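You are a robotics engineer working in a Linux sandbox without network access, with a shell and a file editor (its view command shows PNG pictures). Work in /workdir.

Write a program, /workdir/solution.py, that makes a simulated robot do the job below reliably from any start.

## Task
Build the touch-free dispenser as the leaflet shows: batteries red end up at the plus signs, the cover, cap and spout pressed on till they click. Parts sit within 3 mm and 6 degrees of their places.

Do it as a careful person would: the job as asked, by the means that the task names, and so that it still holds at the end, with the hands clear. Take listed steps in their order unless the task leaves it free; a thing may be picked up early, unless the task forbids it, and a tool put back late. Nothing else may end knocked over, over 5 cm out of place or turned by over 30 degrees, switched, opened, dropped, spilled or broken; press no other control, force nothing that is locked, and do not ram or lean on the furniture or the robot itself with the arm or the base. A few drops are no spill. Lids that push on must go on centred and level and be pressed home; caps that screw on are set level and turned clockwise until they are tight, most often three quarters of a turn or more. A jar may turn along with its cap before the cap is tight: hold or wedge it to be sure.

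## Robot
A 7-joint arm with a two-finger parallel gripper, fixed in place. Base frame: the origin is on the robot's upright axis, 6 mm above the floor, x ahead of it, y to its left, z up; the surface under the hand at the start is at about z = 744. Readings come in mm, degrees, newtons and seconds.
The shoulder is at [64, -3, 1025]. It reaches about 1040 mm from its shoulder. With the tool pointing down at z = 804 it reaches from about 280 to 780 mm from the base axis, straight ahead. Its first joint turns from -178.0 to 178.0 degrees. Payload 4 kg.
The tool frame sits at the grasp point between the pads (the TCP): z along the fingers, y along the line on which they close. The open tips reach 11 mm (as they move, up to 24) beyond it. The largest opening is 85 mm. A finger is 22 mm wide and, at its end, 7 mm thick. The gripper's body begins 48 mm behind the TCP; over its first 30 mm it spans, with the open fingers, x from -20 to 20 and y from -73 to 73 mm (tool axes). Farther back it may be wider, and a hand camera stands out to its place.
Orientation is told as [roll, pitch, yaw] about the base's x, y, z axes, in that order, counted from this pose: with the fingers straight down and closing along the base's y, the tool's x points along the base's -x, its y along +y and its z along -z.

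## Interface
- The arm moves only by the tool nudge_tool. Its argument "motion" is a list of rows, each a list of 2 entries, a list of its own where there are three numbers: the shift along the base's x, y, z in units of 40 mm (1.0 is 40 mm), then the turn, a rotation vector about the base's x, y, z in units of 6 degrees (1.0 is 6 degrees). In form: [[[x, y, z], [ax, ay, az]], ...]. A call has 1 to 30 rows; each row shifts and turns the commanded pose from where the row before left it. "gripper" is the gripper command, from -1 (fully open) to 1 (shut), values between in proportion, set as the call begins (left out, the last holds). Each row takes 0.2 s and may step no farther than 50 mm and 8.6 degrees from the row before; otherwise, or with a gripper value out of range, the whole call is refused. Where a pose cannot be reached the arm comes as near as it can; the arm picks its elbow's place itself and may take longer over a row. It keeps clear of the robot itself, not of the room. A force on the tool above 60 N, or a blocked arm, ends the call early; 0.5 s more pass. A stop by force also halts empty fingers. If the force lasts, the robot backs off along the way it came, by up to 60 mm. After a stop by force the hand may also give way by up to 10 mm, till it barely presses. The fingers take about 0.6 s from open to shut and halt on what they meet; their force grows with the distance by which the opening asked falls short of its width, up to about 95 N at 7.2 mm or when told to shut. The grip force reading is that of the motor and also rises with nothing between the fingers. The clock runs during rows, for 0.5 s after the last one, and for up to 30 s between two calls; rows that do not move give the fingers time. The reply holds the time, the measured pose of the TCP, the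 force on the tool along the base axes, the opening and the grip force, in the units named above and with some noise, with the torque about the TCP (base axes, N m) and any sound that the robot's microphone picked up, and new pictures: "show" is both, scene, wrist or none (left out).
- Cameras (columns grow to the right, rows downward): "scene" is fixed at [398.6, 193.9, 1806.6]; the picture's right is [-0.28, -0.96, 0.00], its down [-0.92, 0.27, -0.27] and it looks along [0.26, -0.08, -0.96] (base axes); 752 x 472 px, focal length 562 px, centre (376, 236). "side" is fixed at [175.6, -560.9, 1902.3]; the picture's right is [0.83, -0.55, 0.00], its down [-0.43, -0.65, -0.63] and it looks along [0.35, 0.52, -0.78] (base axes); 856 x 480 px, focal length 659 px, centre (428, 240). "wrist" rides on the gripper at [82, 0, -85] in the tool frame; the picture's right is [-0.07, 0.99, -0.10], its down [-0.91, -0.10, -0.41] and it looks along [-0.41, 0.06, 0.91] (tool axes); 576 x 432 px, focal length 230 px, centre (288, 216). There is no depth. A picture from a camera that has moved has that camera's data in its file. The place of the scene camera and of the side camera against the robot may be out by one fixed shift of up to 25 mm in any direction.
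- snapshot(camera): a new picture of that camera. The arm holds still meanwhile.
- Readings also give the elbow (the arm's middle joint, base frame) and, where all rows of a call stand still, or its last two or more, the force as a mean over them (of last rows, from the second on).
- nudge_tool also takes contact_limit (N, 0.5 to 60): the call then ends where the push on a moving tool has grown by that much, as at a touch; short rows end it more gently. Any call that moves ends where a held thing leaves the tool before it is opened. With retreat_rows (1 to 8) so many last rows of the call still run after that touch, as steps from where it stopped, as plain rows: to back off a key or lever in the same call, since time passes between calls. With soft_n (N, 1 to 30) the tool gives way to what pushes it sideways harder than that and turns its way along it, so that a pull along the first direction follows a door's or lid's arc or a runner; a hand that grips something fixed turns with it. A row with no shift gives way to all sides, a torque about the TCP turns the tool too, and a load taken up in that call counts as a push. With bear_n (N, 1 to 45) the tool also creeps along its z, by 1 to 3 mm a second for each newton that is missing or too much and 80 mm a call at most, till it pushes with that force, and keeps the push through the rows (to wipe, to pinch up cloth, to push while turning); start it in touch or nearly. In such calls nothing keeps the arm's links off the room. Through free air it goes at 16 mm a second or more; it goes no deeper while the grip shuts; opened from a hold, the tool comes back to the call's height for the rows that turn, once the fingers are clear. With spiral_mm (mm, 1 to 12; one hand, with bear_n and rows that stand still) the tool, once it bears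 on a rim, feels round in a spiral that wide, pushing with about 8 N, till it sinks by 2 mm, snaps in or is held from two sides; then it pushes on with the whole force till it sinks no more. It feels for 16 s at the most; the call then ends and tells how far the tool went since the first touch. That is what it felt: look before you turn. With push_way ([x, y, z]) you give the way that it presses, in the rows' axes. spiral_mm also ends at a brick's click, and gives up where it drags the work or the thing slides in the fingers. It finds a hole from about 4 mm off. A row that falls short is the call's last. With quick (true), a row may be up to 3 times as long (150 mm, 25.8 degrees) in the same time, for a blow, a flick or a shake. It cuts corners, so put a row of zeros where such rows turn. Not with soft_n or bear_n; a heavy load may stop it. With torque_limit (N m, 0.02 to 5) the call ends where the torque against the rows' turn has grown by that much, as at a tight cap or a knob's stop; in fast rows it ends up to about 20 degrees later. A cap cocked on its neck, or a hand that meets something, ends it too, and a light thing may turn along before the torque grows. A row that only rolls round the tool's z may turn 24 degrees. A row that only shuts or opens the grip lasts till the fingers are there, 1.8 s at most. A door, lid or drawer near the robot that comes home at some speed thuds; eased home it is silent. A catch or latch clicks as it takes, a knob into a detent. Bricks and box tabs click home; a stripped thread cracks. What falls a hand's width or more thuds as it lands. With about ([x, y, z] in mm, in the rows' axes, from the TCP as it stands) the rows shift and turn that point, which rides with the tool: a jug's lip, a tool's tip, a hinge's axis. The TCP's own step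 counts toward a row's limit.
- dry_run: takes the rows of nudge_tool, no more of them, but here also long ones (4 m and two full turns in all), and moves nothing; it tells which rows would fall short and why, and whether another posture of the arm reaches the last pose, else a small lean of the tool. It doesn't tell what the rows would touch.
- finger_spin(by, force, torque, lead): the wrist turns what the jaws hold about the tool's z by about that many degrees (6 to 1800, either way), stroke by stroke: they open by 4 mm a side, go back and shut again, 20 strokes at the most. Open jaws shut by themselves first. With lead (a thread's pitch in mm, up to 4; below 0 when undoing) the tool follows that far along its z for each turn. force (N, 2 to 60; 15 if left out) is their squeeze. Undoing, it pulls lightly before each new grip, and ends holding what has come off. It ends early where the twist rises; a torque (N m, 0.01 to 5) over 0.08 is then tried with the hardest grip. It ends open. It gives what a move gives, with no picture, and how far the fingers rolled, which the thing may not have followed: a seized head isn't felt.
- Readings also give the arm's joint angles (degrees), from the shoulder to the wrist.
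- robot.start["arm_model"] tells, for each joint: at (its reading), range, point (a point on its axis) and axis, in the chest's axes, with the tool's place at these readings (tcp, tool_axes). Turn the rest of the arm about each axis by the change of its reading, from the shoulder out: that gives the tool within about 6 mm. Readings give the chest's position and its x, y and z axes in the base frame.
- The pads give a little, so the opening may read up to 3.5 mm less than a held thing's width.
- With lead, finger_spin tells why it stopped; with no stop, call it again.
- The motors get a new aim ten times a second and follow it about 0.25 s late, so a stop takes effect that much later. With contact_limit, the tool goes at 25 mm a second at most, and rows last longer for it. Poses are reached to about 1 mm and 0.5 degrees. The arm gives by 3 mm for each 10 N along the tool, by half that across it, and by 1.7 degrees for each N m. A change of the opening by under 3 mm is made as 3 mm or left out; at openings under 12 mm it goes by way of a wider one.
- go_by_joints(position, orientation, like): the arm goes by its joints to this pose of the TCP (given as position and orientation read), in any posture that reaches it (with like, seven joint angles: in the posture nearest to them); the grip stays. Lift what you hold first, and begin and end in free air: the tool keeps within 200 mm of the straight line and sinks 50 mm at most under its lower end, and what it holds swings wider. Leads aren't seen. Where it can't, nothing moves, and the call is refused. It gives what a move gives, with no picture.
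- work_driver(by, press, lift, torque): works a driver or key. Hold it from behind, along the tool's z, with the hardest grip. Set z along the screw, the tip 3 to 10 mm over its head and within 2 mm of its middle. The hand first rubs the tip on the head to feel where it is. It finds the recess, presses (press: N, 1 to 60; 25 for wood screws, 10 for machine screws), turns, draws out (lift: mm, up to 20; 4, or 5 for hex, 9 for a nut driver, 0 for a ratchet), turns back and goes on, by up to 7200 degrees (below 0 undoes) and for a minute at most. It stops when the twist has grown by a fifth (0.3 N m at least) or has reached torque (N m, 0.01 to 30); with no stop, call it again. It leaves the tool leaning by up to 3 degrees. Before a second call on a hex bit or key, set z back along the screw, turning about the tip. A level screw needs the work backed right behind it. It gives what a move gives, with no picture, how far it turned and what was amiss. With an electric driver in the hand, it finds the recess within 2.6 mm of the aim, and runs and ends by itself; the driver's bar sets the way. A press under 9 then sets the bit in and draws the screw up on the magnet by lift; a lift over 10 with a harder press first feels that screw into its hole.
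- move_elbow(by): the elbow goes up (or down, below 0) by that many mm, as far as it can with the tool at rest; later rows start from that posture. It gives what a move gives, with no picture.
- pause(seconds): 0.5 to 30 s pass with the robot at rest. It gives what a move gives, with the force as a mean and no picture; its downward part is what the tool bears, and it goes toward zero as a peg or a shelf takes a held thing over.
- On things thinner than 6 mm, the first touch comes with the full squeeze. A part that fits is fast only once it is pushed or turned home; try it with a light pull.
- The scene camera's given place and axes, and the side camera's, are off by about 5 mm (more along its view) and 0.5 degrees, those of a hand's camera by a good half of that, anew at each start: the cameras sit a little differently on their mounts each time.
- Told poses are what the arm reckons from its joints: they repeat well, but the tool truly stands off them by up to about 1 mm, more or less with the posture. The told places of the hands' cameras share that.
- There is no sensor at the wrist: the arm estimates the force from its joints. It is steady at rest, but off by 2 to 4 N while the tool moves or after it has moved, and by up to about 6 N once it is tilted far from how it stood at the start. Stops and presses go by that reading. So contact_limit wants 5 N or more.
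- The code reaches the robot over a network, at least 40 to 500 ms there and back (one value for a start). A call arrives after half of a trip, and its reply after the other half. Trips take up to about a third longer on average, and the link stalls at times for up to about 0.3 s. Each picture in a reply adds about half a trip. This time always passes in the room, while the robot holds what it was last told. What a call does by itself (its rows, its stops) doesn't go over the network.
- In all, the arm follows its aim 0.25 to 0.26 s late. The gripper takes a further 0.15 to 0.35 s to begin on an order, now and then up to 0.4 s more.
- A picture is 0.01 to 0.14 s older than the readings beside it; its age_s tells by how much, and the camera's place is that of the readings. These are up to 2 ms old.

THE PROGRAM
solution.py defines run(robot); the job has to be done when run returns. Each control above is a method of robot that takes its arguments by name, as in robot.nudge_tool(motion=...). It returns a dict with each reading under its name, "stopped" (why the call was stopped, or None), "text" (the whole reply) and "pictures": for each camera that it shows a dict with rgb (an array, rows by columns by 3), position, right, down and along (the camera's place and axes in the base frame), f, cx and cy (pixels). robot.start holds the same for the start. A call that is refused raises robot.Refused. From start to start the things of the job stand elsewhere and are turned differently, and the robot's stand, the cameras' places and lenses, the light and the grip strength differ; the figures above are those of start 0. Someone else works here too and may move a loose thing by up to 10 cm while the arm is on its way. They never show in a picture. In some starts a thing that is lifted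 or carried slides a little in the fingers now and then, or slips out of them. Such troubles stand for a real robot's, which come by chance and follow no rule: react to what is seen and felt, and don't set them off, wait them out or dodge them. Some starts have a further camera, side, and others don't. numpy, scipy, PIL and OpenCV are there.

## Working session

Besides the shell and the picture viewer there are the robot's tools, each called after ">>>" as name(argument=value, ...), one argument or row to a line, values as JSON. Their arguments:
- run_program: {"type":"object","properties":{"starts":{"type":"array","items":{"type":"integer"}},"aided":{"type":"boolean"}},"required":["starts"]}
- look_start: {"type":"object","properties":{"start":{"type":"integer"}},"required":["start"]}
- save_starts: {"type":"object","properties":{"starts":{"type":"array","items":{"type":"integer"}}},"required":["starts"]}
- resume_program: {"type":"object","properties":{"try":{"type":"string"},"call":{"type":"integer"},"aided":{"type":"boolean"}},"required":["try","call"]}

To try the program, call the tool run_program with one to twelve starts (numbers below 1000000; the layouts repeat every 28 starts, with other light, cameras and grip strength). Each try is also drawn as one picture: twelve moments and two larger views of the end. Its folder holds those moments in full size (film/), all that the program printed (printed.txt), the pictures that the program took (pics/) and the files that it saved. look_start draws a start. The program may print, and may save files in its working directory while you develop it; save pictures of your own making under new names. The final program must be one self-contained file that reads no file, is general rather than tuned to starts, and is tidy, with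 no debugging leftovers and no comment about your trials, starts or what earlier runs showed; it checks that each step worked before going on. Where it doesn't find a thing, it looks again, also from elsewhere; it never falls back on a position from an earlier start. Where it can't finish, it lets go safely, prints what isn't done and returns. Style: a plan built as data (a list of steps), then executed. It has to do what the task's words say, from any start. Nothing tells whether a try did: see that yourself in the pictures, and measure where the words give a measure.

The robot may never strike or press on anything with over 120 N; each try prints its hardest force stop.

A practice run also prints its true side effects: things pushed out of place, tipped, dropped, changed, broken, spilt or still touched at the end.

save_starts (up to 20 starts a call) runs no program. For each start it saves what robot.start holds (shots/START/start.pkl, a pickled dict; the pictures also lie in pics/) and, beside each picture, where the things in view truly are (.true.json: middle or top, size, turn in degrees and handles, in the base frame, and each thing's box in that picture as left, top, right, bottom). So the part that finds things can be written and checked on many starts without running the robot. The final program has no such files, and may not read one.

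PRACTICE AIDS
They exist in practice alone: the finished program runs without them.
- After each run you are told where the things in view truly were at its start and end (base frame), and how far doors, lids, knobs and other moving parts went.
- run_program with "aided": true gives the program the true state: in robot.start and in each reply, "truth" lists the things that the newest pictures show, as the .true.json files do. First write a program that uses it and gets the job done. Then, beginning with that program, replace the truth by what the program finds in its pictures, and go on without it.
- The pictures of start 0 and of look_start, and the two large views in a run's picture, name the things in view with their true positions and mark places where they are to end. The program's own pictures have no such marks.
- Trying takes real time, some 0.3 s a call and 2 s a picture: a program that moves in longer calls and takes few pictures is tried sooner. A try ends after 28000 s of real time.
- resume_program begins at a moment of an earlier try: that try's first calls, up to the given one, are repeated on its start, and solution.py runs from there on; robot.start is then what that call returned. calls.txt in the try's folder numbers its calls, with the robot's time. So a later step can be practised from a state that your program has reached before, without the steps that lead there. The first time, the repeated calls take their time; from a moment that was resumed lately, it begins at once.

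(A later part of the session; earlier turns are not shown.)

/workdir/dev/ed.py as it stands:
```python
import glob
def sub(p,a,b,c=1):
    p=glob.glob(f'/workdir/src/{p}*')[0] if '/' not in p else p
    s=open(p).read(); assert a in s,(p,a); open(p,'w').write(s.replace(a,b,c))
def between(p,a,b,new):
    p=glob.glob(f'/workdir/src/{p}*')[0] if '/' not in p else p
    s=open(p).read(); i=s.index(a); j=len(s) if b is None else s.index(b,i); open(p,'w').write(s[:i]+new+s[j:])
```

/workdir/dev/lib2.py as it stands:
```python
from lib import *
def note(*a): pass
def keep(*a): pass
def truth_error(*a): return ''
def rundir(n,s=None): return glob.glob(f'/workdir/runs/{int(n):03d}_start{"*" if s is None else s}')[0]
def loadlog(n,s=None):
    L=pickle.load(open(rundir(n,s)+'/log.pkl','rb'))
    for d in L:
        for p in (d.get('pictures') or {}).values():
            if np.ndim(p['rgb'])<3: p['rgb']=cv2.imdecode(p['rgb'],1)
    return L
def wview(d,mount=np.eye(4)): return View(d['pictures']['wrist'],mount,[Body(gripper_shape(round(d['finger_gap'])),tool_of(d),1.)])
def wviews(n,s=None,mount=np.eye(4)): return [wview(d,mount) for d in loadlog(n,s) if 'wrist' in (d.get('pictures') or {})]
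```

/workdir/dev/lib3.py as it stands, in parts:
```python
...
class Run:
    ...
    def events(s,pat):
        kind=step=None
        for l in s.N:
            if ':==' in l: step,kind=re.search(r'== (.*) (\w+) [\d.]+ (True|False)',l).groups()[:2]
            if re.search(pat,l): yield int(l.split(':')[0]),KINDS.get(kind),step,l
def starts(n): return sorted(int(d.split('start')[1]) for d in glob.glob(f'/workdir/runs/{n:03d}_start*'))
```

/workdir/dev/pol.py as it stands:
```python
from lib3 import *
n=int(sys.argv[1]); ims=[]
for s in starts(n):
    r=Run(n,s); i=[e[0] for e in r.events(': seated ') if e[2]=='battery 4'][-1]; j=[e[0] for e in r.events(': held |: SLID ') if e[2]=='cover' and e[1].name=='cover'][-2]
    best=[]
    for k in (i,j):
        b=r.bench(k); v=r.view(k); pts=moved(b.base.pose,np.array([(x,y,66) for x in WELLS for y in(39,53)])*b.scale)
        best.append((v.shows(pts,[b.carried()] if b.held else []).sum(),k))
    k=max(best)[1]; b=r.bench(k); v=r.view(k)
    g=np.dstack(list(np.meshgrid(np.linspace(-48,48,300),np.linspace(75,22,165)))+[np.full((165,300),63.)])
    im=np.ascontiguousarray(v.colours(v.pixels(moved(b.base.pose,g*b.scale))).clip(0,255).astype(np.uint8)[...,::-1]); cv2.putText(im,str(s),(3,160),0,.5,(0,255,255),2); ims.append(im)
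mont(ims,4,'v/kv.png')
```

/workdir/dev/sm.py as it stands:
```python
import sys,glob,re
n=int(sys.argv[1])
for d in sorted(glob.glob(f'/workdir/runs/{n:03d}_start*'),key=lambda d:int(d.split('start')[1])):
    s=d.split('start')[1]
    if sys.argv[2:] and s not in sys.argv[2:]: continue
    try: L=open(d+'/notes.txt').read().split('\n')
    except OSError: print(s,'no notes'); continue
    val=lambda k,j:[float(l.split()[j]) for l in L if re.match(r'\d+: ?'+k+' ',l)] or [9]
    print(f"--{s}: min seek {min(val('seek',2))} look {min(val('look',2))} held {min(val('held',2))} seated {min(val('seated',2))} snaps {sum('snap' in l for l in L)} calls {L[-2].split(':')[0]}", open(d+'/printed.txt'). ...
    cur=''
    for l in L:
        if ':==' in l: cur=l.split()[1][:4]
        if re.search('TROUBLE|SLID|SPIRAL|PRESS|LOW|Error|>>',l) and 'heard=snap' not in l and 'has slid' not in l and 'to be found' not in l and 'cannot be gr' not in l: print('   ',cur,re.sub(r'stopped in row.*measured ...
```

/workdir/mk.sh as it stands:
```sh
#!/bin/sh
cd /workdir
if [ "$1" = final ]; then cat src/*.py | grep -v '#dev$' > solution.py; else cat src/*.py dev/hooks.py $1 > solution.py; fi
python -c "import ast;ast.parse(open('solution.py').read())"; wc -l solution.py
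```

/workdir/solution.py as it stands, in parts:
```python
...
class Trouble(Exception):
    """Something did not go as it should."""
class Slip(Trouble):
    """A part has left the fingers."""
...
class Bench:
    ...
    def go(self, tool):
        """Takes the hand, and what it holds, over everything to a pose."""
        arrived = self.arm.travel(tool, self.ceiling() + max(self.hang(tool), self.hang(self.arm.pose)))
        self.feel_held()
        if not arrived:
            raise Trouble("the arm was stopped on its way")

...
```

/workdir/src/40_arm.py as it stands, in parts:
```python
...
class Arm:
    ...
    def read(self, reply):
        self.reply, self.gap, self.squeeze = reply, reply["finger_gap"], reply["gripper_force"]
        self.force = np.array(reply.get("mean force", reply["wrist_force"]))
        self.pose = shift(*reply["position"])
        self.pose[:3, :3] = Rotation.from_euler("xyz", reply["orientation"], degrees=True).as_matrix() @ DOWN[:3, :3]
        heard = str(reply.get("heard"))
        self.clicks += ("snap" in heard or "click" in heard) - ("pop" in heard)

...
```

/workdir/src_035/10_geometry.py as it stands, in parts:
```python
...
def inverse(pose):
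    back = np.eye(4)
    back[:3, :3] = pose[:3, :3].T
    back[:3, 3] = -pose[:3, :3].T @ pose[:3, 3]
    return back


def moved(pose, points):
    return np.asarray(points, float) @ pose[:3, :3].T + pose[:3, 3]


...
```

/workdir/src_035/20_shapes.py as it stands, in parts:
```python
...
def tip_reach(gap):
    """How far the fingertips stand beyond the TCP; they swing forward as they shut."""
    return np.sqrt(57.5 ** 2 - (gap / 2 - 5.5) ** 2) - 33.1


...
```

```bash
cd /workdir; export OMP_NUM_THREADS=1 PYTHONPATH=$PYTHONPATH:dev; python dev/sm.py 40 | grep -v 'PRESS\|SLID\|LOW' | cut -c1-120; python dev/pol.py 40; grep -A26 '== spout spout .* True' runs/040_start148/notes.txt | cut -c1-120 | head -30; grep -B12 'grille is not in the f' runs/040_start150/notes.txt | cut -c1-120
```

```text
--147: min seek 0.76 look 0.71 held 0.72 seated 0.69 snaps 3 calls 306 The dispenser is built.
--148: min seek 0.44 look 0.59 held 0.47 seated 0.0 snaps 3 calls 389 The dispenser is built.
    spou 372: SPIRAL 12.39 None [0.48 1.15 6.15] [0.70 2.35]
    spou 373:TROUBLE the spout does not go in
    spou 381: SPIRAL -0.10 S [1.63 1.63 5.03] [3.77 2.83]
--149: min seek 0.82 look 0.81 held 0.77 seated 0.5 snaps 3 calls 297 The dispenser is built.
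    pump 148: SPIRAL 29.55 None [0.17 -0.19 7.46] [-0.20 0.25]
--150: min seek 0.75 look 0.81 held 0.71 seated 0.27 snaps 3 calls 387 The dispenser is built.
    batt 32:TROUBLE the battery has shifted in the fingers
    gril 242:   >> heard=thud
    gril 242:TROUBLE the grille is not in the fingers
--151: min seek 0.75 look 0.78 held 0.72 seated 0.59 snaps 3 calls 339 The dispenser is built.
    spou 334: SPIRAL -1.16 S [0.87 0.57 8.16] [-4.36 -1.86]
--152: min seek 0.72 look 0.65 held 0.57 seated 0.38 snaps 3 calls 323 The dispenser is built.
    pump 151: SPIRAL 33.29 None [-1.40 0.06 7.28] [0.02 -0.89]
--153: min seek 0.17 look 0.87 held 0.7 seated 0.66 snaps 3 calls 316 The dispenser is built.
--154: min seek 0.73 look 0.63 held 0.57 seated 0.51 snaps 3 calls 305 The dispenser is built.
    tank 228: SPIRAL 0.07 S [-2.01 0.43 5.97] [2.08 -4.46]
--155: min seek 0.79 look 0.09 held 0.62 seated 0.74 snaps 3 calls 373 The dispenser is built.
    gril 207:TROUBLE the grille is not where it was
    spou 368: SPIRAL -1.09 S [-1.10 -0.95 4.15] [0.16 0.19]
--156: min seek 0.77 look 0.74 held 0.64 seated 0.72 snaps 3 calls 326 The dispenser is built.
    gril 224: SPIRAL 1.54 None [1.28 -2.39 6.93] [-2.00 -0.48]
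--157: min seek 0.83 look 0.85 held 0.54 seated 0.68 snaps 3 calls 333 The dispenser is built.
--158: min seek 0.16 look 0.69 held 0.55 seated 0.73 snaps 3 calls 318 The dispenser is built.
354:== spout spout 3.28 True lean 19.58 w 23.18 t 867.40
357: look 0.64 [-0.05 1.06 -0.01]  
360: look 0.59 [0.14 0.04 -0.57]  
361: down [1.50 -0.48 -0.85] False
362: grip 0.12 28.00 [-0.83 0.39 -1.52]
363: grip 0.12 45.90 [-0.91 0.32 -1.68]
364: lift [1.70 1.00 -2.90]
366: held 0.47 [-0.04 0.02 0.16] [-0.06 0.05 4.24]  23.30
368: SLID 0.71 [0.52 1.44 -0.08] [-0.14 0.03 0.63]  23.30
368: host 0.74 [-0.48 -0.91 -0.04]
369: align [-0.36 -0.54] [-0.26 0.13 -0.19]
370: align [-0.16 -0.10] [-0.22 0.22 -0.12]
371: in 12.69 of 13.70 True [0.70 0.40 -0.60] 2
372: SPIRAL 12.39 None [0.48 1.15 6.15] [0.70 2.35]
373:TROUBLE the spout does not go in
373:== spout spout 1.16 True lean 17.60 w 23.18 t 930.00
375: held 0.79 [0.20 0.03 -0.15] [0.07 -0.05 0.15]  23.30
377: held 0.80 [0.38 -0.12 -0.15] [0.07 -0.01 -0.08]  23.30
377: host 0.72 [-0.41 -1.12 -0.05]
378: align [0.26 -0.25] [-0.19 -0.11 0.19]
379: align [0.16 -0.21] [-0.15 -0.02 0.16]
380: in 12.50 of 13.70 True [1.00 2.10 -0.40] 2
381: SPIRAL -0.10 stopped in row 2: it sank and bears again, or is held from two sides; the commanded pose is now the me
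382:  push [52.10 -532.20 902.60] [2.70 2.50 5.20] 2
383:  push [51.70 -532.00 902.40] [1.90 4.90 10.20] 2
384:   >> heard=snap
384:  push [50.50 -533.20 901.40] [3.60 8.10 14.20] 3
388: seated 0.81 [-0.04 -0.37 -0.53] [-0.01 0.11 -0.30]  True
389:cpu 251.57
222:  push [492.80 105.70 874.10] [-2.30 -2.60 47.10] 1
223:  push [492.80 105.70 874.10] [-3.40 -3.80 53.50] 1
226: seated 0.94 [-0.01 0.33 0.06] [0.60 0.21 0.04]  True
230:spot [403.53 336.14 750.66] 101.23 105.56
230:== grille grille 4.27 False lean 6.44 w 54.32 t 483.60
233: look 0.99 [0.08 0.13 -0.02]  
236: look 0.93 [0.04 -0.14 -0.65]  
237: down [0.66 0.27 0.50] False
238: grip 0.08 22.50 [1.94 1.88 0.10]
239: grip 0.08 44.80 [1.93 1.85 0.20]
240: lift [0.60 0.90 -1.40]
242:   >> heard=thud
242:TROUBLE the grille is not in the fingers
```

View /workdir/v/kv.png

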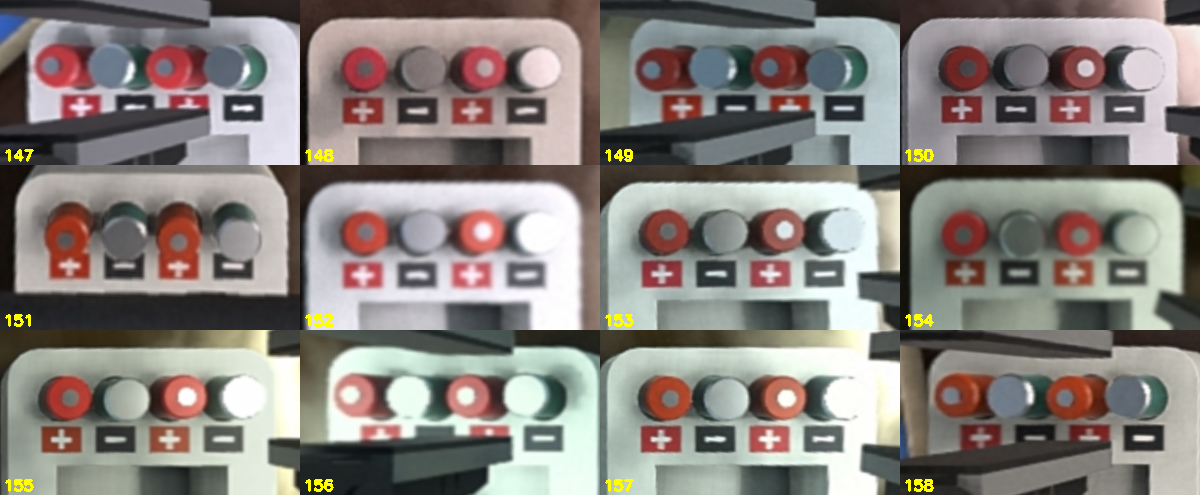

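```bash
cd /workdir && export OMP_NUM_THREADS=1 PYTHONPATH=$PYTHONPATH:dev; python - <<'E'
import glob,re
for f in sorted(glob.glob('runs/*/notes.txt')):
    L=open(f).read().split('\n')
    if any('DROPPED' in l for l in L): continue
    cur=lift=None
    for l in L:
        if ':==' in l: cur=l
        if ': lift' in l: lift=int(l.split(':')[0])
        if 'not in the fingers' in l or ('thud' in l and '141' in f): print(f.split('/')[1],cur and cur[:70],'| lift',lift,'|',l[:40])
E
python - <<'E'
from lib3 import *
rows=[]
for n in (31,32,35,40):
  for s in starts(n):
    r=Run(n,s); drops=[int(l.split(':')[0]) for l in r.N if 'thud' in l]
    for i,kind,step,l in r.events(': lift'):
        if kind.name!='grille': continue
        st=r.S[i]; k=st['base'][1]; g=st['grip']
        top=moved(inverse(g),np.array([0,0,16.7*k])); depth=tip_reach(st['width'])-top[2]
        rows.append((round(depth,1),round(top[0],1),r.L[i]['gripper_force'],s,any(0<=d-i<4 for d in drops)))
rows.sort(); print(len(rows)); print([r for r in rows if r[-1]]); print([(r[0],r[1]) for r in rows[::4]])
E
```

```text
013_start1 136:== grille 3.20 False lean 0.50 w 53.96 t 312.00 | lift None | 147:TROUBLE the grille is not in the fin
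016_start1 216:== grille grille 0.35 False lean 1.14 w 54.07 t 515.00 | lift None | 217:TROUBLE the grille is not in the fin
017_start13 255:== battery 4 battery 4.40 True lean 4.09 w 13.50 t 721.20 | lift 184 | 264:TROUBLE the battery is not in the fi
017_start2 86:== battery 3 battery 4.33 True lean 0.12 w 13.79 t 203.80 | lift 96 | 96:TROUBLE the battery is not in the fin
023_start20 206:== grille grille 2.97 True lean 0.40 w 55.29 t 453.30 | lift 216 | 217:TROUBLE the grille is not in the fin
026_start12 271:== spout spout 0.36 True lean 5.94 w 23.48 t 1097.80 | lift 281 | 281:TROUBLE the spout is not in the fing
026_start12 296:== spout spout 9.83 False lean 31.42 w 23.48 t 1164.70 | lift 306 | 307:TROUBLE the spout is not in the fing
027_start12 88:== FLIP1 cap 24.09 False | lift 98 | 100:TROUBLE the cap is not in the finger
027_start12 138:== FLIP2 spout 11.17 False | lift 148 | 150:TROUBLE the spout is not in the fing
035_start141 219:== grille grille 2.65 True lean 0.36 w 58.04 t 481.80 | lift 229 | 231:   >> heard=thud
035_start146 19:== battery 1 battery 4.26 True lean 0.25 w 14.40 t 59.70 | lift 29 | 30:TROUBLE the battery is not in the fin
040_start150 230:== grille grille 4.27 False lean 6.44 w 54.32 t 483.60 | lift 240 | 242:TROUBLE the grille is not in the fin
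69
[(np.float64(6.8), np.float64(-0.0), 46.8, 132, True), (np.float64(8.1), np.float64(0.2), 46.8, 141, True), (np.float64(12.2), np.float64(0.5), 45.4, 150, True)]
[(np.float64(2.9), np.float64(16.4)), (np.float64(5.5), np.float64(-1.0)), (np.float64(6.1), np.float64(-0.2)), (np.float64(6.3), np.float64(0.2)), (np.float64(6.3), np.float64(5.3)), (np.float64(6.5), np.float64(-0.6)), (np.float64(6.8), np.float64(-0.0)), (np.float64(7.0), np.float64(0.3)), (np.float64(7.3), np.float64(-3.0)), (np.float64(7.7), np.float64(1.7)), (np.float64(8.0), np.float64(-20.9)), (np.float64(8.1), np.float64(-0.2)), (np.float64(8.5), np.float64(0.8)), (np.float64(9.0), np.float64(0.0)), (np.float64(10.5), np.float64(-0.9)), (np.float64(11.2), np.float64(1.1)), (np.float64(12.2), np.float64(0.5)), (np.float64(13.5), np.float64(-0.9))]
```

```bash
cd /workdir && rm -rf src_040 && cp -r src src_040 && ./mk.sh final && awk 'length>120' solution.py; grep -nE '#dev|\bnote\(|keep\(|truth|open\(|pickle|imwrite|np\.(save|load)|start [0-9]|trial run|earlier run' solution.py; python - <<'E'
import ast,re,builtins
s=open('solution.py').read(); t=ast.parse(s)
names=[n.name for n in ast.walk(t) if isinstance(n,(ast.FunctionDef,ast.ClassDef))]
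names+=[x.id for n in t.body if isinstance(n,ast.Assign) for x in ast.walk(n.targets[0]) if isinstance(x,ast.Name)]
print('unused',[n for n in set(names) if len(re.findall(r'\b'+n+r'\b',s))<2])
bound={x.id for x in ast.walk(t) if isinstance(x,ast.Name) and isinstance(x.ctx,ast.Store)}|set(names)|{a.arg for a in ast.walk(t) if isinstance(a,ast.arg)}|{(a.asname or a.name) for a in ast.walk(t) if isinstance(a,ast.alias)}|set(dir(builtins))|{h.name for h in ast.walk(t) if isinstance(h,ast.ExceptHandler)}
print('unbound',{x.id for x in ast.walk(t) if isinstance(x,ast.Name)}-bound)
E
grep -n 'Slip' solution.py; sed -n 1,24p solution.py; grep -n '^\s*#' solution.py | cut -c1-130; grep -n 'print(' solution.py
```

```text
1822 solution.py
unused ['run']
unbound set()
1039:class Slip(Trouble):
1134:                raise Slip(f"the {part.kind.name} is not in the fingers")
"""Builds the touch-free dispenser in the order of its leaflet.

The parts are found by fitting their known shapes to the edges in the wrist
camera's pictures. Lengths are in mm, angles in degrees, forces in N; a pose is
a 4 x 4 matrix in the robot's base frame unless its name says otherwise.
"""
import functools
import itertools
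from collections import namedtuple
from dataclasses import dataclass

import cv2
import numpy as np
from scipy.spatial.transform import Rotation


# ------------------------------------------------------------------ geometry

def shift(x=0.0, y=0.0, z=0.0):
    pose = np.eye(4)
    pose[:3, 3] = x, y, z
    return pose


17:# ------------------------------------------------------------------ geometry
202:# ------------------------------------------------------------------ the hand
233:# ---------------------------------------------------------------- the things
235:# Nominal sizes; the whole kit is larger or smaller by one factor, which is measured.
236:# The base's y runs from its drip tray to its batteries.
264:# A hold is a place that the pads may squeeze: its frame, in which they close along y, and its half sizes.
277:# A kind of part looks alike in so many turns about its z. Its stances are the attitudes in which it stands
278:# on the tray, its falls those in which it may lie; it is turned over by way of the first fall.
279:# Fingertips that press it must span its mouth.
327:# A step takes a part to its seat, a pose in the base's frame. Over the last `stroke` mm the part is
328:# guided by its host, the shape that it goes into or onto; the last `tight` mm take a firm push.
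347:# ------------------------------------------------------- fitting shapes to edges
521:# ------------------------------------------------------------ finding things
703:# ------------------------------------------------------------------- the arm
902:# ----------------------------------------------------------- choosing a grip
904:# Arrays with one entry for each grip: the tool's pose in the part's frame, the width between the pads,
905:# the cost, and the hand's poses at the places where that grip has been tried so far.
1033:# ------------------------------------------------ what is known of the bench
1422:# ------------------------------------------------------------------ building
1742:            print(f"{step.name}: it has clicked, but does not look square in its place")
1804:            print(f"{name}: {trouble}")
1822:    print("Not done: " + ", ".join(step.name for step in plan) if plan else "The dispenser is built.")
```

```bash
cd /workdir && export PYTHONPATH=$PYTHONPATH:dev; python - <<'E'
from ed import *
sub('50','''class Slip(Trouble):
    """A part has left the fingers."""


''','')
sub('50','raise Slip(','raise Trouble(')
E
sed -i 's/raise Slip(/raise Trouble(/' dev/t_drop.py dev/t_seat.py; ./mk.sh final; grep -c Slip solution.py; python -c "import solution"; md5sum solution.py
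```

```text
1818 solution.py
0
03b8480b91dbd1b9cc0bbe41931b063e  solution.py
```

>>> run_program(
  starts=[159,160,161,162,163,164,165,166,167,168,169,170],
)

```text
start 159: the program ran to its end; ended at 776 s after 367 calls; force stops 0; side effects: none; picture: runs/041_start159/film.png
truly, at the start (base frame, mm): dispenser base middle [469.0, -470.0, 776.0], turned 28.0 degrees; battery middle [676.0, -185.0, 776.0], turned -22.0 degrees; battery middle [650.0, -202.0, 776.0], turned 20.0 degrees; battery middle [624.0, -220.0, 776.0], turned -126.0 degrees; battery middle [598.0, -237.0, 776.0], turned -66.0 degrees; drip grille middle [674.0, -336.0, 761.0], turned -151.0 degrees; pump cartridge middle [621.0, -269.0, 787.0], turned -137.0 degrees; soap tank middle [740.0, -326.0, 799.0], turned -70.0 degrees; tank strainer middle [558.0, -261.0, 771.0], turned -107.0 degrees; battery cover middle [695.0, -239.0, 760.0], turned -122.0 degrees; tank cap middle [582.0, -307.0, 765.0], turned 108.0 degrees; dispenser spout middle [630.0, -383.0, 784.0], turned -146.0 degrees; jar lid middle [290.0, -612.0, 778.0], turned -93.0 degrees; travel jar middle [290.0, -612.0, 765.0], turned -93.0 degrees; bottle cap middle [220.0, -697.0, 830.0], turned -85.0 degrees; medium travel bottle middle [220.0, -697.0, 792.0], turned -85.0 degrees
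truly, at the end (base frame, mm): dispenser base middle [469.0, -470.0, 776.0], turned 28.0 degrees; battery middle [424.0, -403.0, 789.0], turned 4.0 degrees; battery middle [452.0, -388.0, 789.0], turned 56.0 degrees; battery middle [438.0, -395.0, 789.0], turned 28.0 degrees; battery middle [409.0, -410.0, 789.0], turned -143.0 degrees; drip grille middle [501.0, -527.0, 763.0], turned -152.0 degrees; pump cartridge middle [474.0, -480.0, 804.0], turned 28.0 degrees; soap tank middle [452.0, -438.0, 827.0], turned 28.0 degrees; tank strainer middle [452.0, -438.0, 863.0], turned -124.0 degrees; battery cover middle [430.0, -399.0, 810.0], turned 28.0 degrees; tank cap middle [452.0, -438.0, 872.0], turned -28.0 degrees; dispenser spout middle [486.0, -502.0, 858.0], turned 28.0 degrees; dispenser parts tray middle [658.0, -290.0, 761.0], turned -146.0 degrees
truly, parts that move: white spray button slides from 0 (shut) to 5 (open) mm: -0 at the start, -0 to -0 on the way, -0 at the end; blue spray button slides from 0 (shut) to 5 (open) mm: -0 at the start, -0 to -0 on the way, -0 at the end
battery 4: the battery has shifted in the fingers
The dispenser is built.

start 160: the program ran to its end; ended at 1063 s after 419 calls; force stops 0; side effects: none; picture: runs/041_start160/film.png
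truly, at the start (base frame, mm): dispenser base middle [636.0, -92.0, 776.0], turned 10.0 degrees; battery middle [643.0, 264.0, 776.0], turned -13.0 degrees; battery middle [645.0, 230.0, 776.0], turned 139.0 degrees; battery middle [622.0, 199.0, 776.0], turned -124.0 degrees; battery middle [623.0, 154.0, 776.0], turned 105.0 degrees; drip grille middle [787.0, 184.0, 760.0], turned -109.0 degrees; pump cartridge middle [701.0, 153.0, 788.0], turned -83.0 degrees; soap tank middle [797.0, 257.0, 800.0], turned -98.0 degrees; tank strainer middle [666.0, 100.0, 771.0], turned -1.0 degrees; battery cover middle [714.0, 219.0, 759.0], turned 12.0 degrees; tank cap middle [719.0, 104.0, 765.0], turned -123.0 degrees; dispenser spout middle [798.0, 113.0, 785.0], turned -87.0 degrees; dispenser parts tray middle [731.0, 189.0, 760.0], turned -87.0 degrees; jar lid middle [581.0, -256.0, 777.0], turned -49.0 degrees
truly, at the end (base frame, mm): dispenser base middle [637.0, -92.0, 776.0], turned 10.0 degrees; battery middle [648.0, -2.0, 790.0], turned -14.0 degrees; battery middle [612.0, -8.0, 790.0], turned 149.0 degrees; battery middle [596.0, -11.0, 790.0], turned -159.0 degrees; battery middle [630.0, -5.0, 790.0], turned 175.0 degrees; drip grille middle [649.0, -159.0, 762.0], turned 10.0 degrees; pump cartridge middle [639.0, -104.0, 805.0], turned 10.0 degrees; soap tank middle [630.0, -53.0, 830.0], turned -170.0 degrees; tank strainer middle [630.0, -52.0, 869.0], turned -6.0 degrees; battery cover middle [622.0, -7.0, 812.0], turned 10.0 degrees; tank cap middle [630.0, -53.0, 878.0], turned 172.0 degrees; dispenser spout middle [643.0, -130.0, 863.0], turned 9.0 degrees; dispenser parts tray middle [731.0, 190.0, 760.0], turned -87.0 degrees
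truly, parts that move: white spray button slides from 0 (shut) to 5 (open) mm: -0 at the start, -0 to -0 on the way, -0 at the end; blue spray button slides from 0 (shut) to 5 (open) mm: -0 at the start, -0 to -0 on the way, -0 at the end; soap pump slides from 0 (shut) to 11 (open) mm: -0 at the start, -0 to -0 on the way, -0 at the end; pump swivel turns from 0 (shut) to 360 (open) degrees: 0 at the start, 0 to 0 on the way, 0 at the end
spout: the spout is not in its place
The dispenser is built.

start 161: the program ran to its end; ended at 526 s after 165 calls; force stops 0; side effects: none; picture: runs/041_start161/film.png
truly, at the start (base frame, mm): dispenser base middle [698.0, 17.0, 790.0], turned -76.0 degrees; battery middle [632.0, 315.0, 790.0], turned 149.0 degrees; battery middle [608.0, 273.0, 790.0], turned -107.0 degrees; battery middle [635.0, 243.0, 790.0], turned -115.0 degrees; battery middle [636.0, 207.0, 790.0], turned -98.0 degrees; drip grille middle [770.0, 226.0, 772.0], turned 81.0 degrees; pump cartridge middle [690.0, 203.0, 802.0], turned -21.0 degrees; soap tank middle [805.0, 314.0, 816.0], turned -75.0 degrees; tank strainer middle [625.0, 149.0, 784.0], turned -2.0 degrees; battery cover middle [688.0, 290.0, 771.0], turned 50.0 degrees; tank cap middle [685.0, 138.0, 778.0], turned 149.0 degrees; dispenser spout middle [796.0, 153.0, 799.0], turned -88.0 degrees; bottle cap middle [582.0, -358.0, 840.0], turned -30.0 degrees; jar lid middle [568.0, -220.0, 788.0], turned 18.0 degrees; travel jar middle [568.0, -220.0, 775.0], turned 18.0 degrees; medium travel bottle middle [582.0, -358.0, 802.0], turned -30.0 degrees
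truly, at the end (base frame, mm): dispenser base middle [698.0, 17.0, 790.0], turned -76.0 degrees; battery middle [632.0, 315.0, 790.0], turned 149.0 degrees; battery middle [608.0, 273.0, 790.0], turned -107.0 degrees; battery middle [781.0, 66.0, 805.0], turned 139.0 degrees; battery middle [636.0, 207.0, 790.0], turned -98.0 degrees; drip grille middle [770.0, 226.0, 772.0], turned 81.0 degrees; pump cartridge middle [690.0, 203.0, 802.0], turned -21.0 degrees; soap tank middle [806.0, 314.0, 816.0], turned -75.0 degrees; tank strainer middle [625.0, 149.0, 784.0], turned -2.0 degrees; battery cover middle [688.0, 290.0, 771.0], turned 50.0 degrees; tank cap middle [685.0, 138.0, 778.0], turned 149.0 degrees; dispenser spout middle [796.0, 153.0, 799.0], turned -88.0 degrees; dispenser parts tray middle [725.0, 234.0, 773.0], turned -88.0 degrees
truly, parts that move: white spray button slides from 0 (shut) to 5 (open) mm: -0 at the start, -0 to -0 on the way, -0 at the end; blue spray button slides from 0 (shut) to 5 (open) mm: -0 at the start, -0 to -0 on the way, -0 at the end
battery 1: something near the battery is not where it was
battery 2: the battery is not where it was
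battery 2: the battery is not where it was
battery 2: the battery is not where it was
battery 2: the battery is not where it was
battery 2: the battery is not where it was
battery 2: the battery is not where it was
battery 2: the battery is not where it was
battery 2: the battery is not where it was
battery 2: the battery is not where it was
battery 2: the battery is not where it was
battery 2: the battery is not where it was
battery 2: the battery is not where it was
Not done: battery 2, battery 3, battery 4, cover, pump, grille, tank, strainer, cap, spout

start 162: the program ran to its end; ended at 816 s after 324 calls; force stops 0; side effects: td spout is still touched; picture: runs/041_start162/film.png
truly, at the start (base frame, mm): dispenser base middle [658.0, -33.0, 785.0], turned 19.0 degrees; battery middle [611.0, 321.0, 786.0], turned -47.0 degrees; battery middle [630.0, 274.0, 786.0], turned 3.0 degrees; battery middle [606.0, 262.0, 786.0], turned -52.0 degrees; battery middle [625.0, 210.0, 786.0], turned -108.0 degrees; drip grille middle [766.0, 204.0, 770.0], turned 161.0 degrees; pump cartridge middle [681.0, 217.0, 796.0], turned 169.0 degrees; soap tank middle [780.0, 277.0, 808.0], turned 108.0 degrees; tank strainer middle [609.0, 163.0, 780.0], turned -52.0 degrees; battery cover middle [676.0, 282.0, 769.0], turned -118.0 degrees; tank cap middle [676.0, 147.0, 775.0], turned 110.0 degrees; dispenser spout middle [761.0, 146.0, 794.0], turned -94.0 degrees; jar lid middle [606.0, -236.0, 787.0], turned 2.0 degrees; bottle cap middle [601.0, -361.0, 839.0], turned -71.0 degrees; travel jar middle [606.0, -236.0, 774.0], turned 2.0 degrees; medium travel bottle middle [601.0, -361.0, 801.0], turned -71.0 degrees
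truly, at the end (base frame, mm): dispenser base middle [658.0, -33.0, 785.0], turned 19.0 degrees; battery middle [655.0, 53.0, 799.0], turned -28.0 degrees; battery middle [624.0, 42.0, 799.0], turned 22.0 degrees; battery middle [607.0, 37.0, 799.0], turned -138.0 degrees; battery middle [639.0, 47.0, 799.0], turned -29.0 degrees; drip grille middle [679.0, -95.0, 772.0], turned 19.0 degrees; pump cartridge middle [662.0, -44.0, 813.0], turned 20.0 degrees; soap tank middle [646.0, 2.0, 837.0], turned 19.0 degrees; tank strainer middle [646.0, 2.0, 873.0], turned -79.0 degrees; battery cover middle [631.0, 44.0, 819.0], turned -161.0 degrees; tank cap middle [646.0, 2.0, 883.0], turned -111.0 degrees; dispenser spout middle [427.0, 70.0, 1079.0], turned -82.0 degrees; dispenser parts tray middle [706.0, 226.0, 770.0], turned -94.0 degrees
truly, parts that move: white spray button slides from 0 (shut) to 5 (open) mm: -0 at the start, -0 to -0 on the way, -0 at the end; blue spray button slides from 0 (shut) to 5 (open) mm: -0 at the start, -0 to -0 on the way, -0 at the end
spout: the spout has shifted in the fingers
spout: the spout does not go in
spout: the spout does not go in
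spout: the spout cannot be put down
spout: the spout cannot be put down
spout: the spout cannot be put down
spout: the spout cannot be put down
spout: the spout cannot be put down
spout: the spout cannot be put down
spout: the spout cannot be put down
spout: the spout cannot be put down
spout: the spout cannot be put down
letting go: the spout cannot be put down
letting go: the spout cannot be put down
letting go: the spout cannot be put down
Not done: spout

start 163: the simulator could not run this start; take another

start 164: the program ran to its end; ended at 968 s after 370 calls; force stops 0; side effects: none; picture: runs/041_start164/film.png
truly, at the start (base frame, mm): dispenser base middle [666.0, -124.0, 770.0], turned -124.0 degrees; battery middle [668.0, 212.0, 770.0], turned 150.0 degrees; battery middle [640.0, 187.0, 770.0], turned -42.0 degrees; battery middle [614.0, 166.0, 770.0], turned -174.0 degrees; battery middle [608.0, 138.0, 770.0], turned -142.0 degrees; drip grille middle [762.0, 109.0, 754.0], turned 167.0 degrees; pump cartridge middle [694.0, 114.0, 781.0], turned 61.0 degrees; soap tank middle [800.0, 175.0, 793.0], turned -40.0 degrees; tank strainer middle [610.0, 60.0, 765.0], turned 140.0 degrees; battery cover middle [705.0, 165.0, 753.0], turned 13.0 degrees; tank cap middle [676.0, 56.0, 759.0], turned 53.0 degrees; dispenser spout middle [762.0, 48.0, 778.0], turned -99.0 degrees; white spray button middle [731.0, 326.0, 851.0], slid to -0.0 (shut 0.0, open 5.0); spray hood middle [731.0, 326.0, 848.0], turned 21.0 degrees; spray top middle [731.0, 326.0, 795.0], turned 21.0 degrees; dispenser parts tray middle [713.0, 132.0, 755.0], turned -99.0 degrees
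truly, at the end (base frame, mm): dispenser base middle [666.0, -124.0, 770.0], turned -124.0 degrees; battery middle [721.0, -191.0, 783.0], turned -150.0 degrees; battery middle [740.0, -163.0, 783.0], turned 14.0 degrees; battery middle [730.0, -176.0, 783.0], turned -73.0 degrees; battery middle [750.0, -149.0, 783.0], turned -118.0 degrees; drip grille middle [612.0, -87.0, 756.0], turned -123.0 degrees; pump cartridge middle [656.0, -117.0, 798.0], turned -124.0 degrees; soap tank middle [698.0, -144.0, 821.0], turned -124.0 degrees; tank strainer middle [699.0, -144.0, 859.0], turned -86.0 degrees; battery cover middle [735.0, -170.0, 804.0], turned -124.0 degrees; tank cap middle [698.0, -144.0, 868.0], turned -25.0 degrees; dispenser spout middle [635.0, -103.0, 853.0], turned -123.0 degrees; dispenser parts tray middle [713.0, 132.0, 755.0], turned -99.0 degrees; white spray button middle [731.0, 326.0, 851.0], slid to -0.0 (shut 0.0, open 5.0); spray hood middle [731.0, 326.0, 848.0], turned 21.0 degrees
truly, parts that move: white spray button slides from 0 (shut) to 5 (open) mm: -0 at the start, -0 to -0 on the way, -0 at the end; blue spray button slides from 0 (shut) to 5 (open) mm: -0 at the start, -0 to -0 on the way, -0 at the end
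battery 4: the battery is not in the fingers
The dispenser is built.

start 165: the program ran to its end; ended at 684 s after 343 calls; force stops 0; side effects: none; picture: runs/041_start165/film.png
truly, at the start (base frame, mm): dispenser base middle [193.0, -547.0, 779.0], turned -178.0 degrees; battery middle [478.0, -480.0, 779.0], turned 54.0 degrees; battery middle [423.0, -500.0, 779.0], turned -86.0 degrees; battery middle [390.0, -500.0, 779.0], turned 112.0 degrees; battery middle [348.0, -477.0, 779.0], turned -62.0 degrees; drip grille middle [365.0, -639.0, 763.0], turned -20.0 degrees; pump cartridge middle [368.0, -558.0, 790.0], turned -90.0 degrees; soap tank middle [435.0, -665.0, 802.0], turned -100.0 degrees; tank strainer middle [322.0, -501.0, 774.0], turned 175.0 degrees; battery cover middle [427.0, -560.0, 762.0], turned -53.0 degrees; tank cap middle [297.0, -556.0, 768.0], turned 155.0 degrees; dispenser spout middle [301.0, -643.0, 787.0], turned 180.0 degrees
truly, at the end (base frame, mm): dispenser base middle [193.0, -547.0, 779.0], turned -178.0 degrees; battery middle [170.0, -632.0, 793.0], turned -125.0 degrees; battery middle [204.0, -631.0, 793.0], turned -84.0 degrees; battery middle [187.0, -632.0, 793.0], turned -97.0 degrees; battery middle [222.0, -631.0, 793.0], turned 89.0 degrees; drip grille middle [192.0, -481.0, 765.0], turned -179.0 degrees; pump cartridge middle [193.0, -536.0, 807.0], turned -178.0 degrees; soap tank middle [194.0, -586.0, 831.0], turned 1.0 degrees; tank strainer middle [195.0, -586.0, 869.0], turned -34.0 degrees; battery cover middle [196.0, -632.0, 814.0], turned 1.0 degrees; tank cap middle [194.0, -586.0, 879.0], turned -173.0 degrees; dispenser spout middle [193.0, -510.0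, 864.0], turned -179.0 degrees; dispenser parts tray middle [379.0, -581.0, 764.0], turned 180.0 degrees
truly, parts that move: white spray button slides from 0 (shut) to 5 (open) mm: -0 at the start, -0 to -0 on the way, -0 at the end; blue spray button slides from 0 (shut) to 5 (open) mm: -0 at the start, -0 to -0 on the way, -0 at the end
The dispenser is built.

start 166: the program ran to its end; ended at 1333 s after 437 calls; force stops 0; side effects: none; picture: runs/041_start166/film.png
truly, at the start (base frame, mm): dispenser base middle [571.0, 49.0, 770.0], turned 57.0 degrees; battery middle [563.0, 453.0, 770.0], turned -92.0 degrees; battery middle [566.0, 398.0, 770.0], turned -98.0 degrees; battery middle [541.0, 375.0, 770.0], turned 168.0 degrees; battery middle [576.0, 311.0, 770.0], turned -101.0 degrees; drip grille middle [699.0, 317.0, 754.0], turned 91.0 degrees; pump cartridge middle [605.0, 332.0, 781.0], turned 20.0 degrees; soap tank middle [709.0, 415.0, 793.0], turned 1.0 degrees; tank strainer middle [555.0, 264.0, 764.0], turned -67.0 degrees; battery cover middle [632.0, 381.0, 752.0], turned 166.0 degrees; tank cap middle [605.0, 277.0, 758.0], turned 103.0 degrees; dispenser spout middle [698.0, 262.0, 778.0], turned -96.0 degrees; dispenser parts tray middle [644.0, 346.0, 754.0], turned -96.0 degrees
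truly, at the end (base frame, mm): dispenser base middle [571.0, 49.0, 770.0], turned 57.0 degrees; battery middle [514.0, 117.0, 783.0], turned -171.0 degrees; battery middle [495.0, 88.0, 783.0], turned -176.0 degrees; battery middle [485.0, 74.0, 783.0], turned -136.0 degrees; battery middle [504.0, 103.0, 783.0], turned -59.0 degrees; drip grille middle [628.0, 13.0, 755.0], turned 57.0 degrees; pump cartridge middle [581.0, 43.0, 798.0], turned 57.0 degrees; soap tank middle [539.0, 71.0, 823.0], turned -123.0 degrees; tank strainer middle [540.0, 70.0, 861.0], turned -84.0 degrees; battery cover middle [500.0, 96.0, 805.0], turned -123.0 degrees; tank cap middle [539.0, 71.0, 870.0], turned 84.0 degrees; dispenser spout middle [603.0, 29.0, 855.0], turned 57.0 degrees; dispenser parts tray middle [643.0, 346.0, 754.0], turned -96.0 degrees
truly, parts that move: white spray button slides from 0 (shut) to 5 (open) mm: -0 at the start, -0 to -0 on the way, -0 at the end; blue spray button slides from 0 (shut) to 5 (open) mm: -0 at the start, -0 to -0 on the way, -0 at the end
battery 2: something near the battery is not where it was
battery 3: the battery is not where it was
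The dispenser is built.

start 167: the program ran to its end; ended at 761 s after 353 calls; force stops 0; side effects: none; picture: runs/041_start167/film.png
truly, at the start (base frame, mm): dispenser base middle [623.0, -97.0, 773.0], turned 106.0 degrees; battery middle [620.0, 221.0, 773.0], turned -129.0 degrees; battery middle [624.0, 186.0, 773.0], turned -145.0 degrees; battery middle [627.0, 151.0, 773.0], turned -164.0 degrees; battery middle [630.0, 116.0, 773.0], turned 53.0 degrees; drip grille middle [773.0, 126.0, 756.0], turned -76.0 degrees; pump cartridge middle [695.0, 128.0, 785.0], turned -1.0 degrees; soap tank middle [785.0, 218.0, 798.0], turned 42.0 degrees; tank strainer middle [624.0, 42.0, 768.0], turned 123.0 degrees; battery cover middle [697.0, 206.0, 755.0], turned -84.0 degrees; tank cap middle [685.0, 53.0, 761.0], turned 100.0 degrees; dispenser spout middle [788.0, 71.0, 782.0], turned -85.0 degrees; white spray button middle [728.0, 370.0, 853.0], slid to -0.0 (shut 0.0, open 5.0); spray top middle [728.0, 370.0, 797.0], turned -16.0 degrees; slim spray bottle middle [728.0, 370.0, 789.0], turned -16.0 degrees
truly, at the end (base frame, mm): dispenser base middle [623.0, -96.0, 773.0], turned 106.0 degrees; battery middle [540.0, -131.0, 788.0], turned 158.0 degrees; battery middle [529.0, -95.0, 788.0], turned 140.0 degrees; battery middle [535.0, -112.0, 788.0], turned -177.0 degrees; battery middle [545.0, -148.0, 788.0], turned 39.0 degrees; drip grille middle [692.0, -77.0, 758.0], turned 106.0 degrees; pump cartridge middle [635.0, -92.0, 804.0], turned 107.0 degrees; soap tank middle [585.0, -107.0, 829.0], turned -74.0 degrees; tank strainer middle [584.0, -107.0, 869.0], turned 139.0 degrees; battery cover middle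 [537.0, -121.0, 811.0], turned -74.0 degrees; tank cap middle [585.0, -107.0, 879.0], turned -49.0 degrees; dispenser spout middle [661.0, -85.0, 864.0], turned 106.0 degrees; dispenser parts tray middle [715.0, 147.0, 757.0], turned -85.0 degrees
truly, parts that move: white spray button slides from 0 (shut) to 5 (open) mm: -0 at the start, -0 to -0 on the way, -0 at the end; blue spray button slides from 0 (shut) to 5 (open) mm: -0 at the start, -0 to -0 on the way, -0 at the end
grille: the grille is not in the fingers
The dispenser is built.

start 168: the program ran to its end; ended at 652 s after 329 calls; force stops 0; side effects: none; picture: runs/041_start168/film.png
truly, at the start (base frame, mm): dispenser base middle [639.0, -77.0, 775.0], turned -158.0 degrees; battery middle [637.0, 294.0, 775.0], turned 54.0 degrees; battery middle [627.0, 260.0, 775.0], turned 5.0 degrees; battery middle [618.0, 226.0, 775.0], turned 36.0 degrees; battery middle [609.0, 191.0, 775.0], turned 179.0 degrees; drip grille middle [762.0, 170.0, 758.0], turned 138.0 degrees; pump cartridge middle [653.0, 169.0, 787.0], turned -22.0 degrees; soap tank middle [787.0, 248.0, 800.0], turned -46.0 degrees; tank strainer middle [576.0, 154.0, 769.0], turned -114.0 degrees; battery cover middle [688.0, 224.0, 756.0], turned 156.0 degrees; tank cap middle [651.0, 112.0, 763.0], turned 38.0 degrees; dispenser spout middle [744.0, 92.0, 784.0], turned -105.0 degrees; jar lid middle [578.0, -241.0, 774.0], turned 5.0 degrees; travel jar middle [578.0, -241.0, 760.0], turned 5.0 degrees; bottle cap middle [594.0, -373.0, 826.0], turned -141.0 degrees; medium travel bottle middle [594.0, -373.0, 787.0], turned -141.0 degrees
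truly, at the end (base frame, mm): dispenser base middle [640.0, -77.0, 775.0], turned -158.0 degrees; battery middle [647.0, -172.0, 790.0], turned 75.0 degrees; battery middle [683.0, -157.0, 790.0], turned 26.0 degrees; battery middle [665.0, -164.0, 790.0], turned 119.0 degrees; battery middle [701.0, -151.0, 790.0], turned -100.0 degrees; drip grille middle [613.0, -10.0, 760.0], turned 22.0 degrees; pump cartridge middle [634.0, -65.0, 806.0], turned -158.0 degrees; soap tank middle [656.0, -115.0, 832.0], turned -158.0 degrees; tank strainer middle [656.0, -115.0, 873.0], turned -33.0 degrees; battery cover middle [674.0, -161.0, 813.0], turned -158.0 degrees; tank cap middle [656.0, -115.0, 883.0], turned -45.0 degrees; dispenser spout middle [624.0, -39.0, 867.0], turned -158.0 degrees; dispenser parts tray middle [700.0, 190.0, 758.0], turned -105.0 degrees; jar lid middle [578.0, -241.0, 774.0], turned 5.0 degrees
truly, parts that move: white spray button slides from 0 (shut) to 5 (open) mm: -0 at the start, -0 to -0 on the way, -0 at the end; blue spray button slides from 0 (shut) to 5 (open) mm: -0 at the start, -0 to -0 on the way, -0 at the end
The dispenser is built.

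start 169: the program ran to its end; ended at 707 s after 345 calls; force stops 0; side effects: none; picture: runs/041_start169/film.png
truly, at the start (base frame, mm): dispenser base middle [627.0, -96.0, 782.0], turned -75.0 degrees; battery middle [629.0, 256.0, 782.0], turned -12.0 degrees; battery middle [596.0, 236.0, 782.0], turned -89.0 degrees; battery middle [613.0, 188.0, 782.0], turned 71.0 degrees; battery middle [605.0, 153.0, 782.0], turned 100.0 degrees; drip grille middle [747.0, 118.0, 765.0], turned -106.0 degrees; pump cartridge middle [664.0, 128.0, 794.0], turned -27.0 degrees; soap tank middle [797.0, 201.0, 807.0], turned -139.0 degrees; tank strainer middle [571.0, 100.0, 776.0], turned -178.0 degrees; battery cover middle [683.0, 203.0, 763.0], turned -96.0 degrees; tank cap middle [665.0, 70.0, 770.0], turned -111.0 degrees; dispenser spout middle [742.0, 59.0, 791.0], turned -103.0 degrees; jar lid middle [585.0, -318.0, 781.0], turned -47.0 degrees; travel jar middle [585.0, -318.0, 768.0], turned -47.0 degrees; bottle cap middle [588.0, -445.0, 833.0], turned -145.0 degrees; medium travel bottle middle [588.0, -445.0, 795.0], turned -145.0 degrees
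truly, at the end (base frame, mm): dispenser base middle [627.0, -97.0, 782.0], turned -75.0 degrees; battery middle [712.0, -64.0, 796.0], turned -86.0 degrees; battery middle [722.0, -100.0, 796.0], turned -163.0 degrees; battery middle [717.0, -81.0, 796.0], turned 56.0 degrees; battery middle [707.0, -45.0, 796.0], turned 70.0 degrees; drip grille middle [558.0, -116.0, 767.0], turned 105.0 degrees; pump cartridge middle [615.0, -100.0, 812.0], turned -75.0 degrees; soap tank middle [667.0, -86.0, 838.0], turned 105.0 degrees; tank strainer middle [667.0, -86.0, 879.0], turned 140.0 degrees; battery cover middle [714.0, -73.0, 819.0], turned 106.0 degrees; tank cap middle [667.0, -86.0, 889.0], turned -171.0 degrees; dispenser spout middle [588.0, -107.0, 873.0], turned -74.0 degrees; dispenser parts tray middle [696.0, 155.0, 765.0], turned -103.0 degrees; white spray button middle [698.0, 329.0, 861.0], slid to -0.0 (shut 0.0, open 5.0); spray hood middle [698.0, 329.0, 857.0], turned 14.0 degrees; spray top middle [698.0, 329.0, 805.0], turned 14.0 degrees
truly, parts that move: white spray button slides from 0 (shut) to 5 (open) mm: -0 at the start, -0 to -0 on the way, -0 at the end; blue spray button slides from 0 (shut) to 5 (open) mm: -0 at the start, -0 to -0 on the way, -0 at the end
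The dispenser is built.

start 170: the program ran to its end; ended at 677 s after 326 calls; force stops 0; side effects: none; picture: runs/041_start170/film.png
truly, at the start (base frame, mm): dispenser base middle [656.0, 0.0, 776.0], turned 45.0 degrees; battery middle [566.0, 338.0, 776.0], turned 170.0 degrees; battery middle [553.0, 300.0, 776.0], turned 145.0 degrees; battery middle [584.0, 274.0, 776.0], turned -7.0 degrees; battery middle [567.0, 241.0, 776.0], turned -117.0 degrees; drip grille middle [743.0, 290.0, 760.0], turned -161.0 degrees; pump cartridge middle [645.0, 247.0, 787.0], turned 177.0 degrees; soap tank middle [708.0, 360.0, 800.0], turned -48.0 degrees; tank strainer middle [588.0, 192.0, 771.0], turned 132.0 degrees; battery cover middle [637.0, 301.0, 758.0], turned -11.0 degrees; tank cap middle [665.0, 198.0, 764.0], turned -163.0 degrees; dispenser spout middle [749.0, 226.0, 785.0], turned -75.0 degrees; dispenser parts tray middle [667.0, 285.0, 760.0], turned -75.0 degrees
truly, at the end (base frame, mm): dispenser base middle [656.0, 0.0, 776.0], turned 44.0 degrees; battery middle [590.0, 56.0, 790.0], turned -145.0 degrees; battery middle [615.0, 81.0, 790.0], turned -163.0 degrees; battery middle [602.0, 68.0, 790.0], turned 96.0 degrees; battery middle [578.0, 43.0, 790.0], turned -147.0 degrees; drip grille middle [704.0, -49.0, 762.0], turned 44.0 degrees; pump cartridge middle [664.0, -8.0, 805.0], turned 45.0 degrees; soap tank middle [630.0, 28.0, 829.0], turned -136.0 degrees; tank strainer middle [629.0, 28.0, 868.0], turned 101.0 degrees; battery cover middle [596.0, 62.0, 812.0], turned 44.0 degrees; tank cap middle [630.0, 28.0, 878.0], turned 31.0 degrees; dispenser spout middle [683.0, -27.0, 862.0], turned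 44.0 degrees; dispenser parts tray middle [667.0, 285.0, 760.0], turned -75.0 degrees
truly, parts that move: white spray button slides from 0 (shut) to 5 (open) mm: -0 at the start, -0 to -0 on the way, -0 at the end; blue spray button slides from 0 (shut) to 5 (open) mm: -0 at the start, -0 to -0 on the way, -0 at the end
The dispenser is built.
```

```bash
cd /workdir && ./mk.sh
```

```text
1901 solution.py
```

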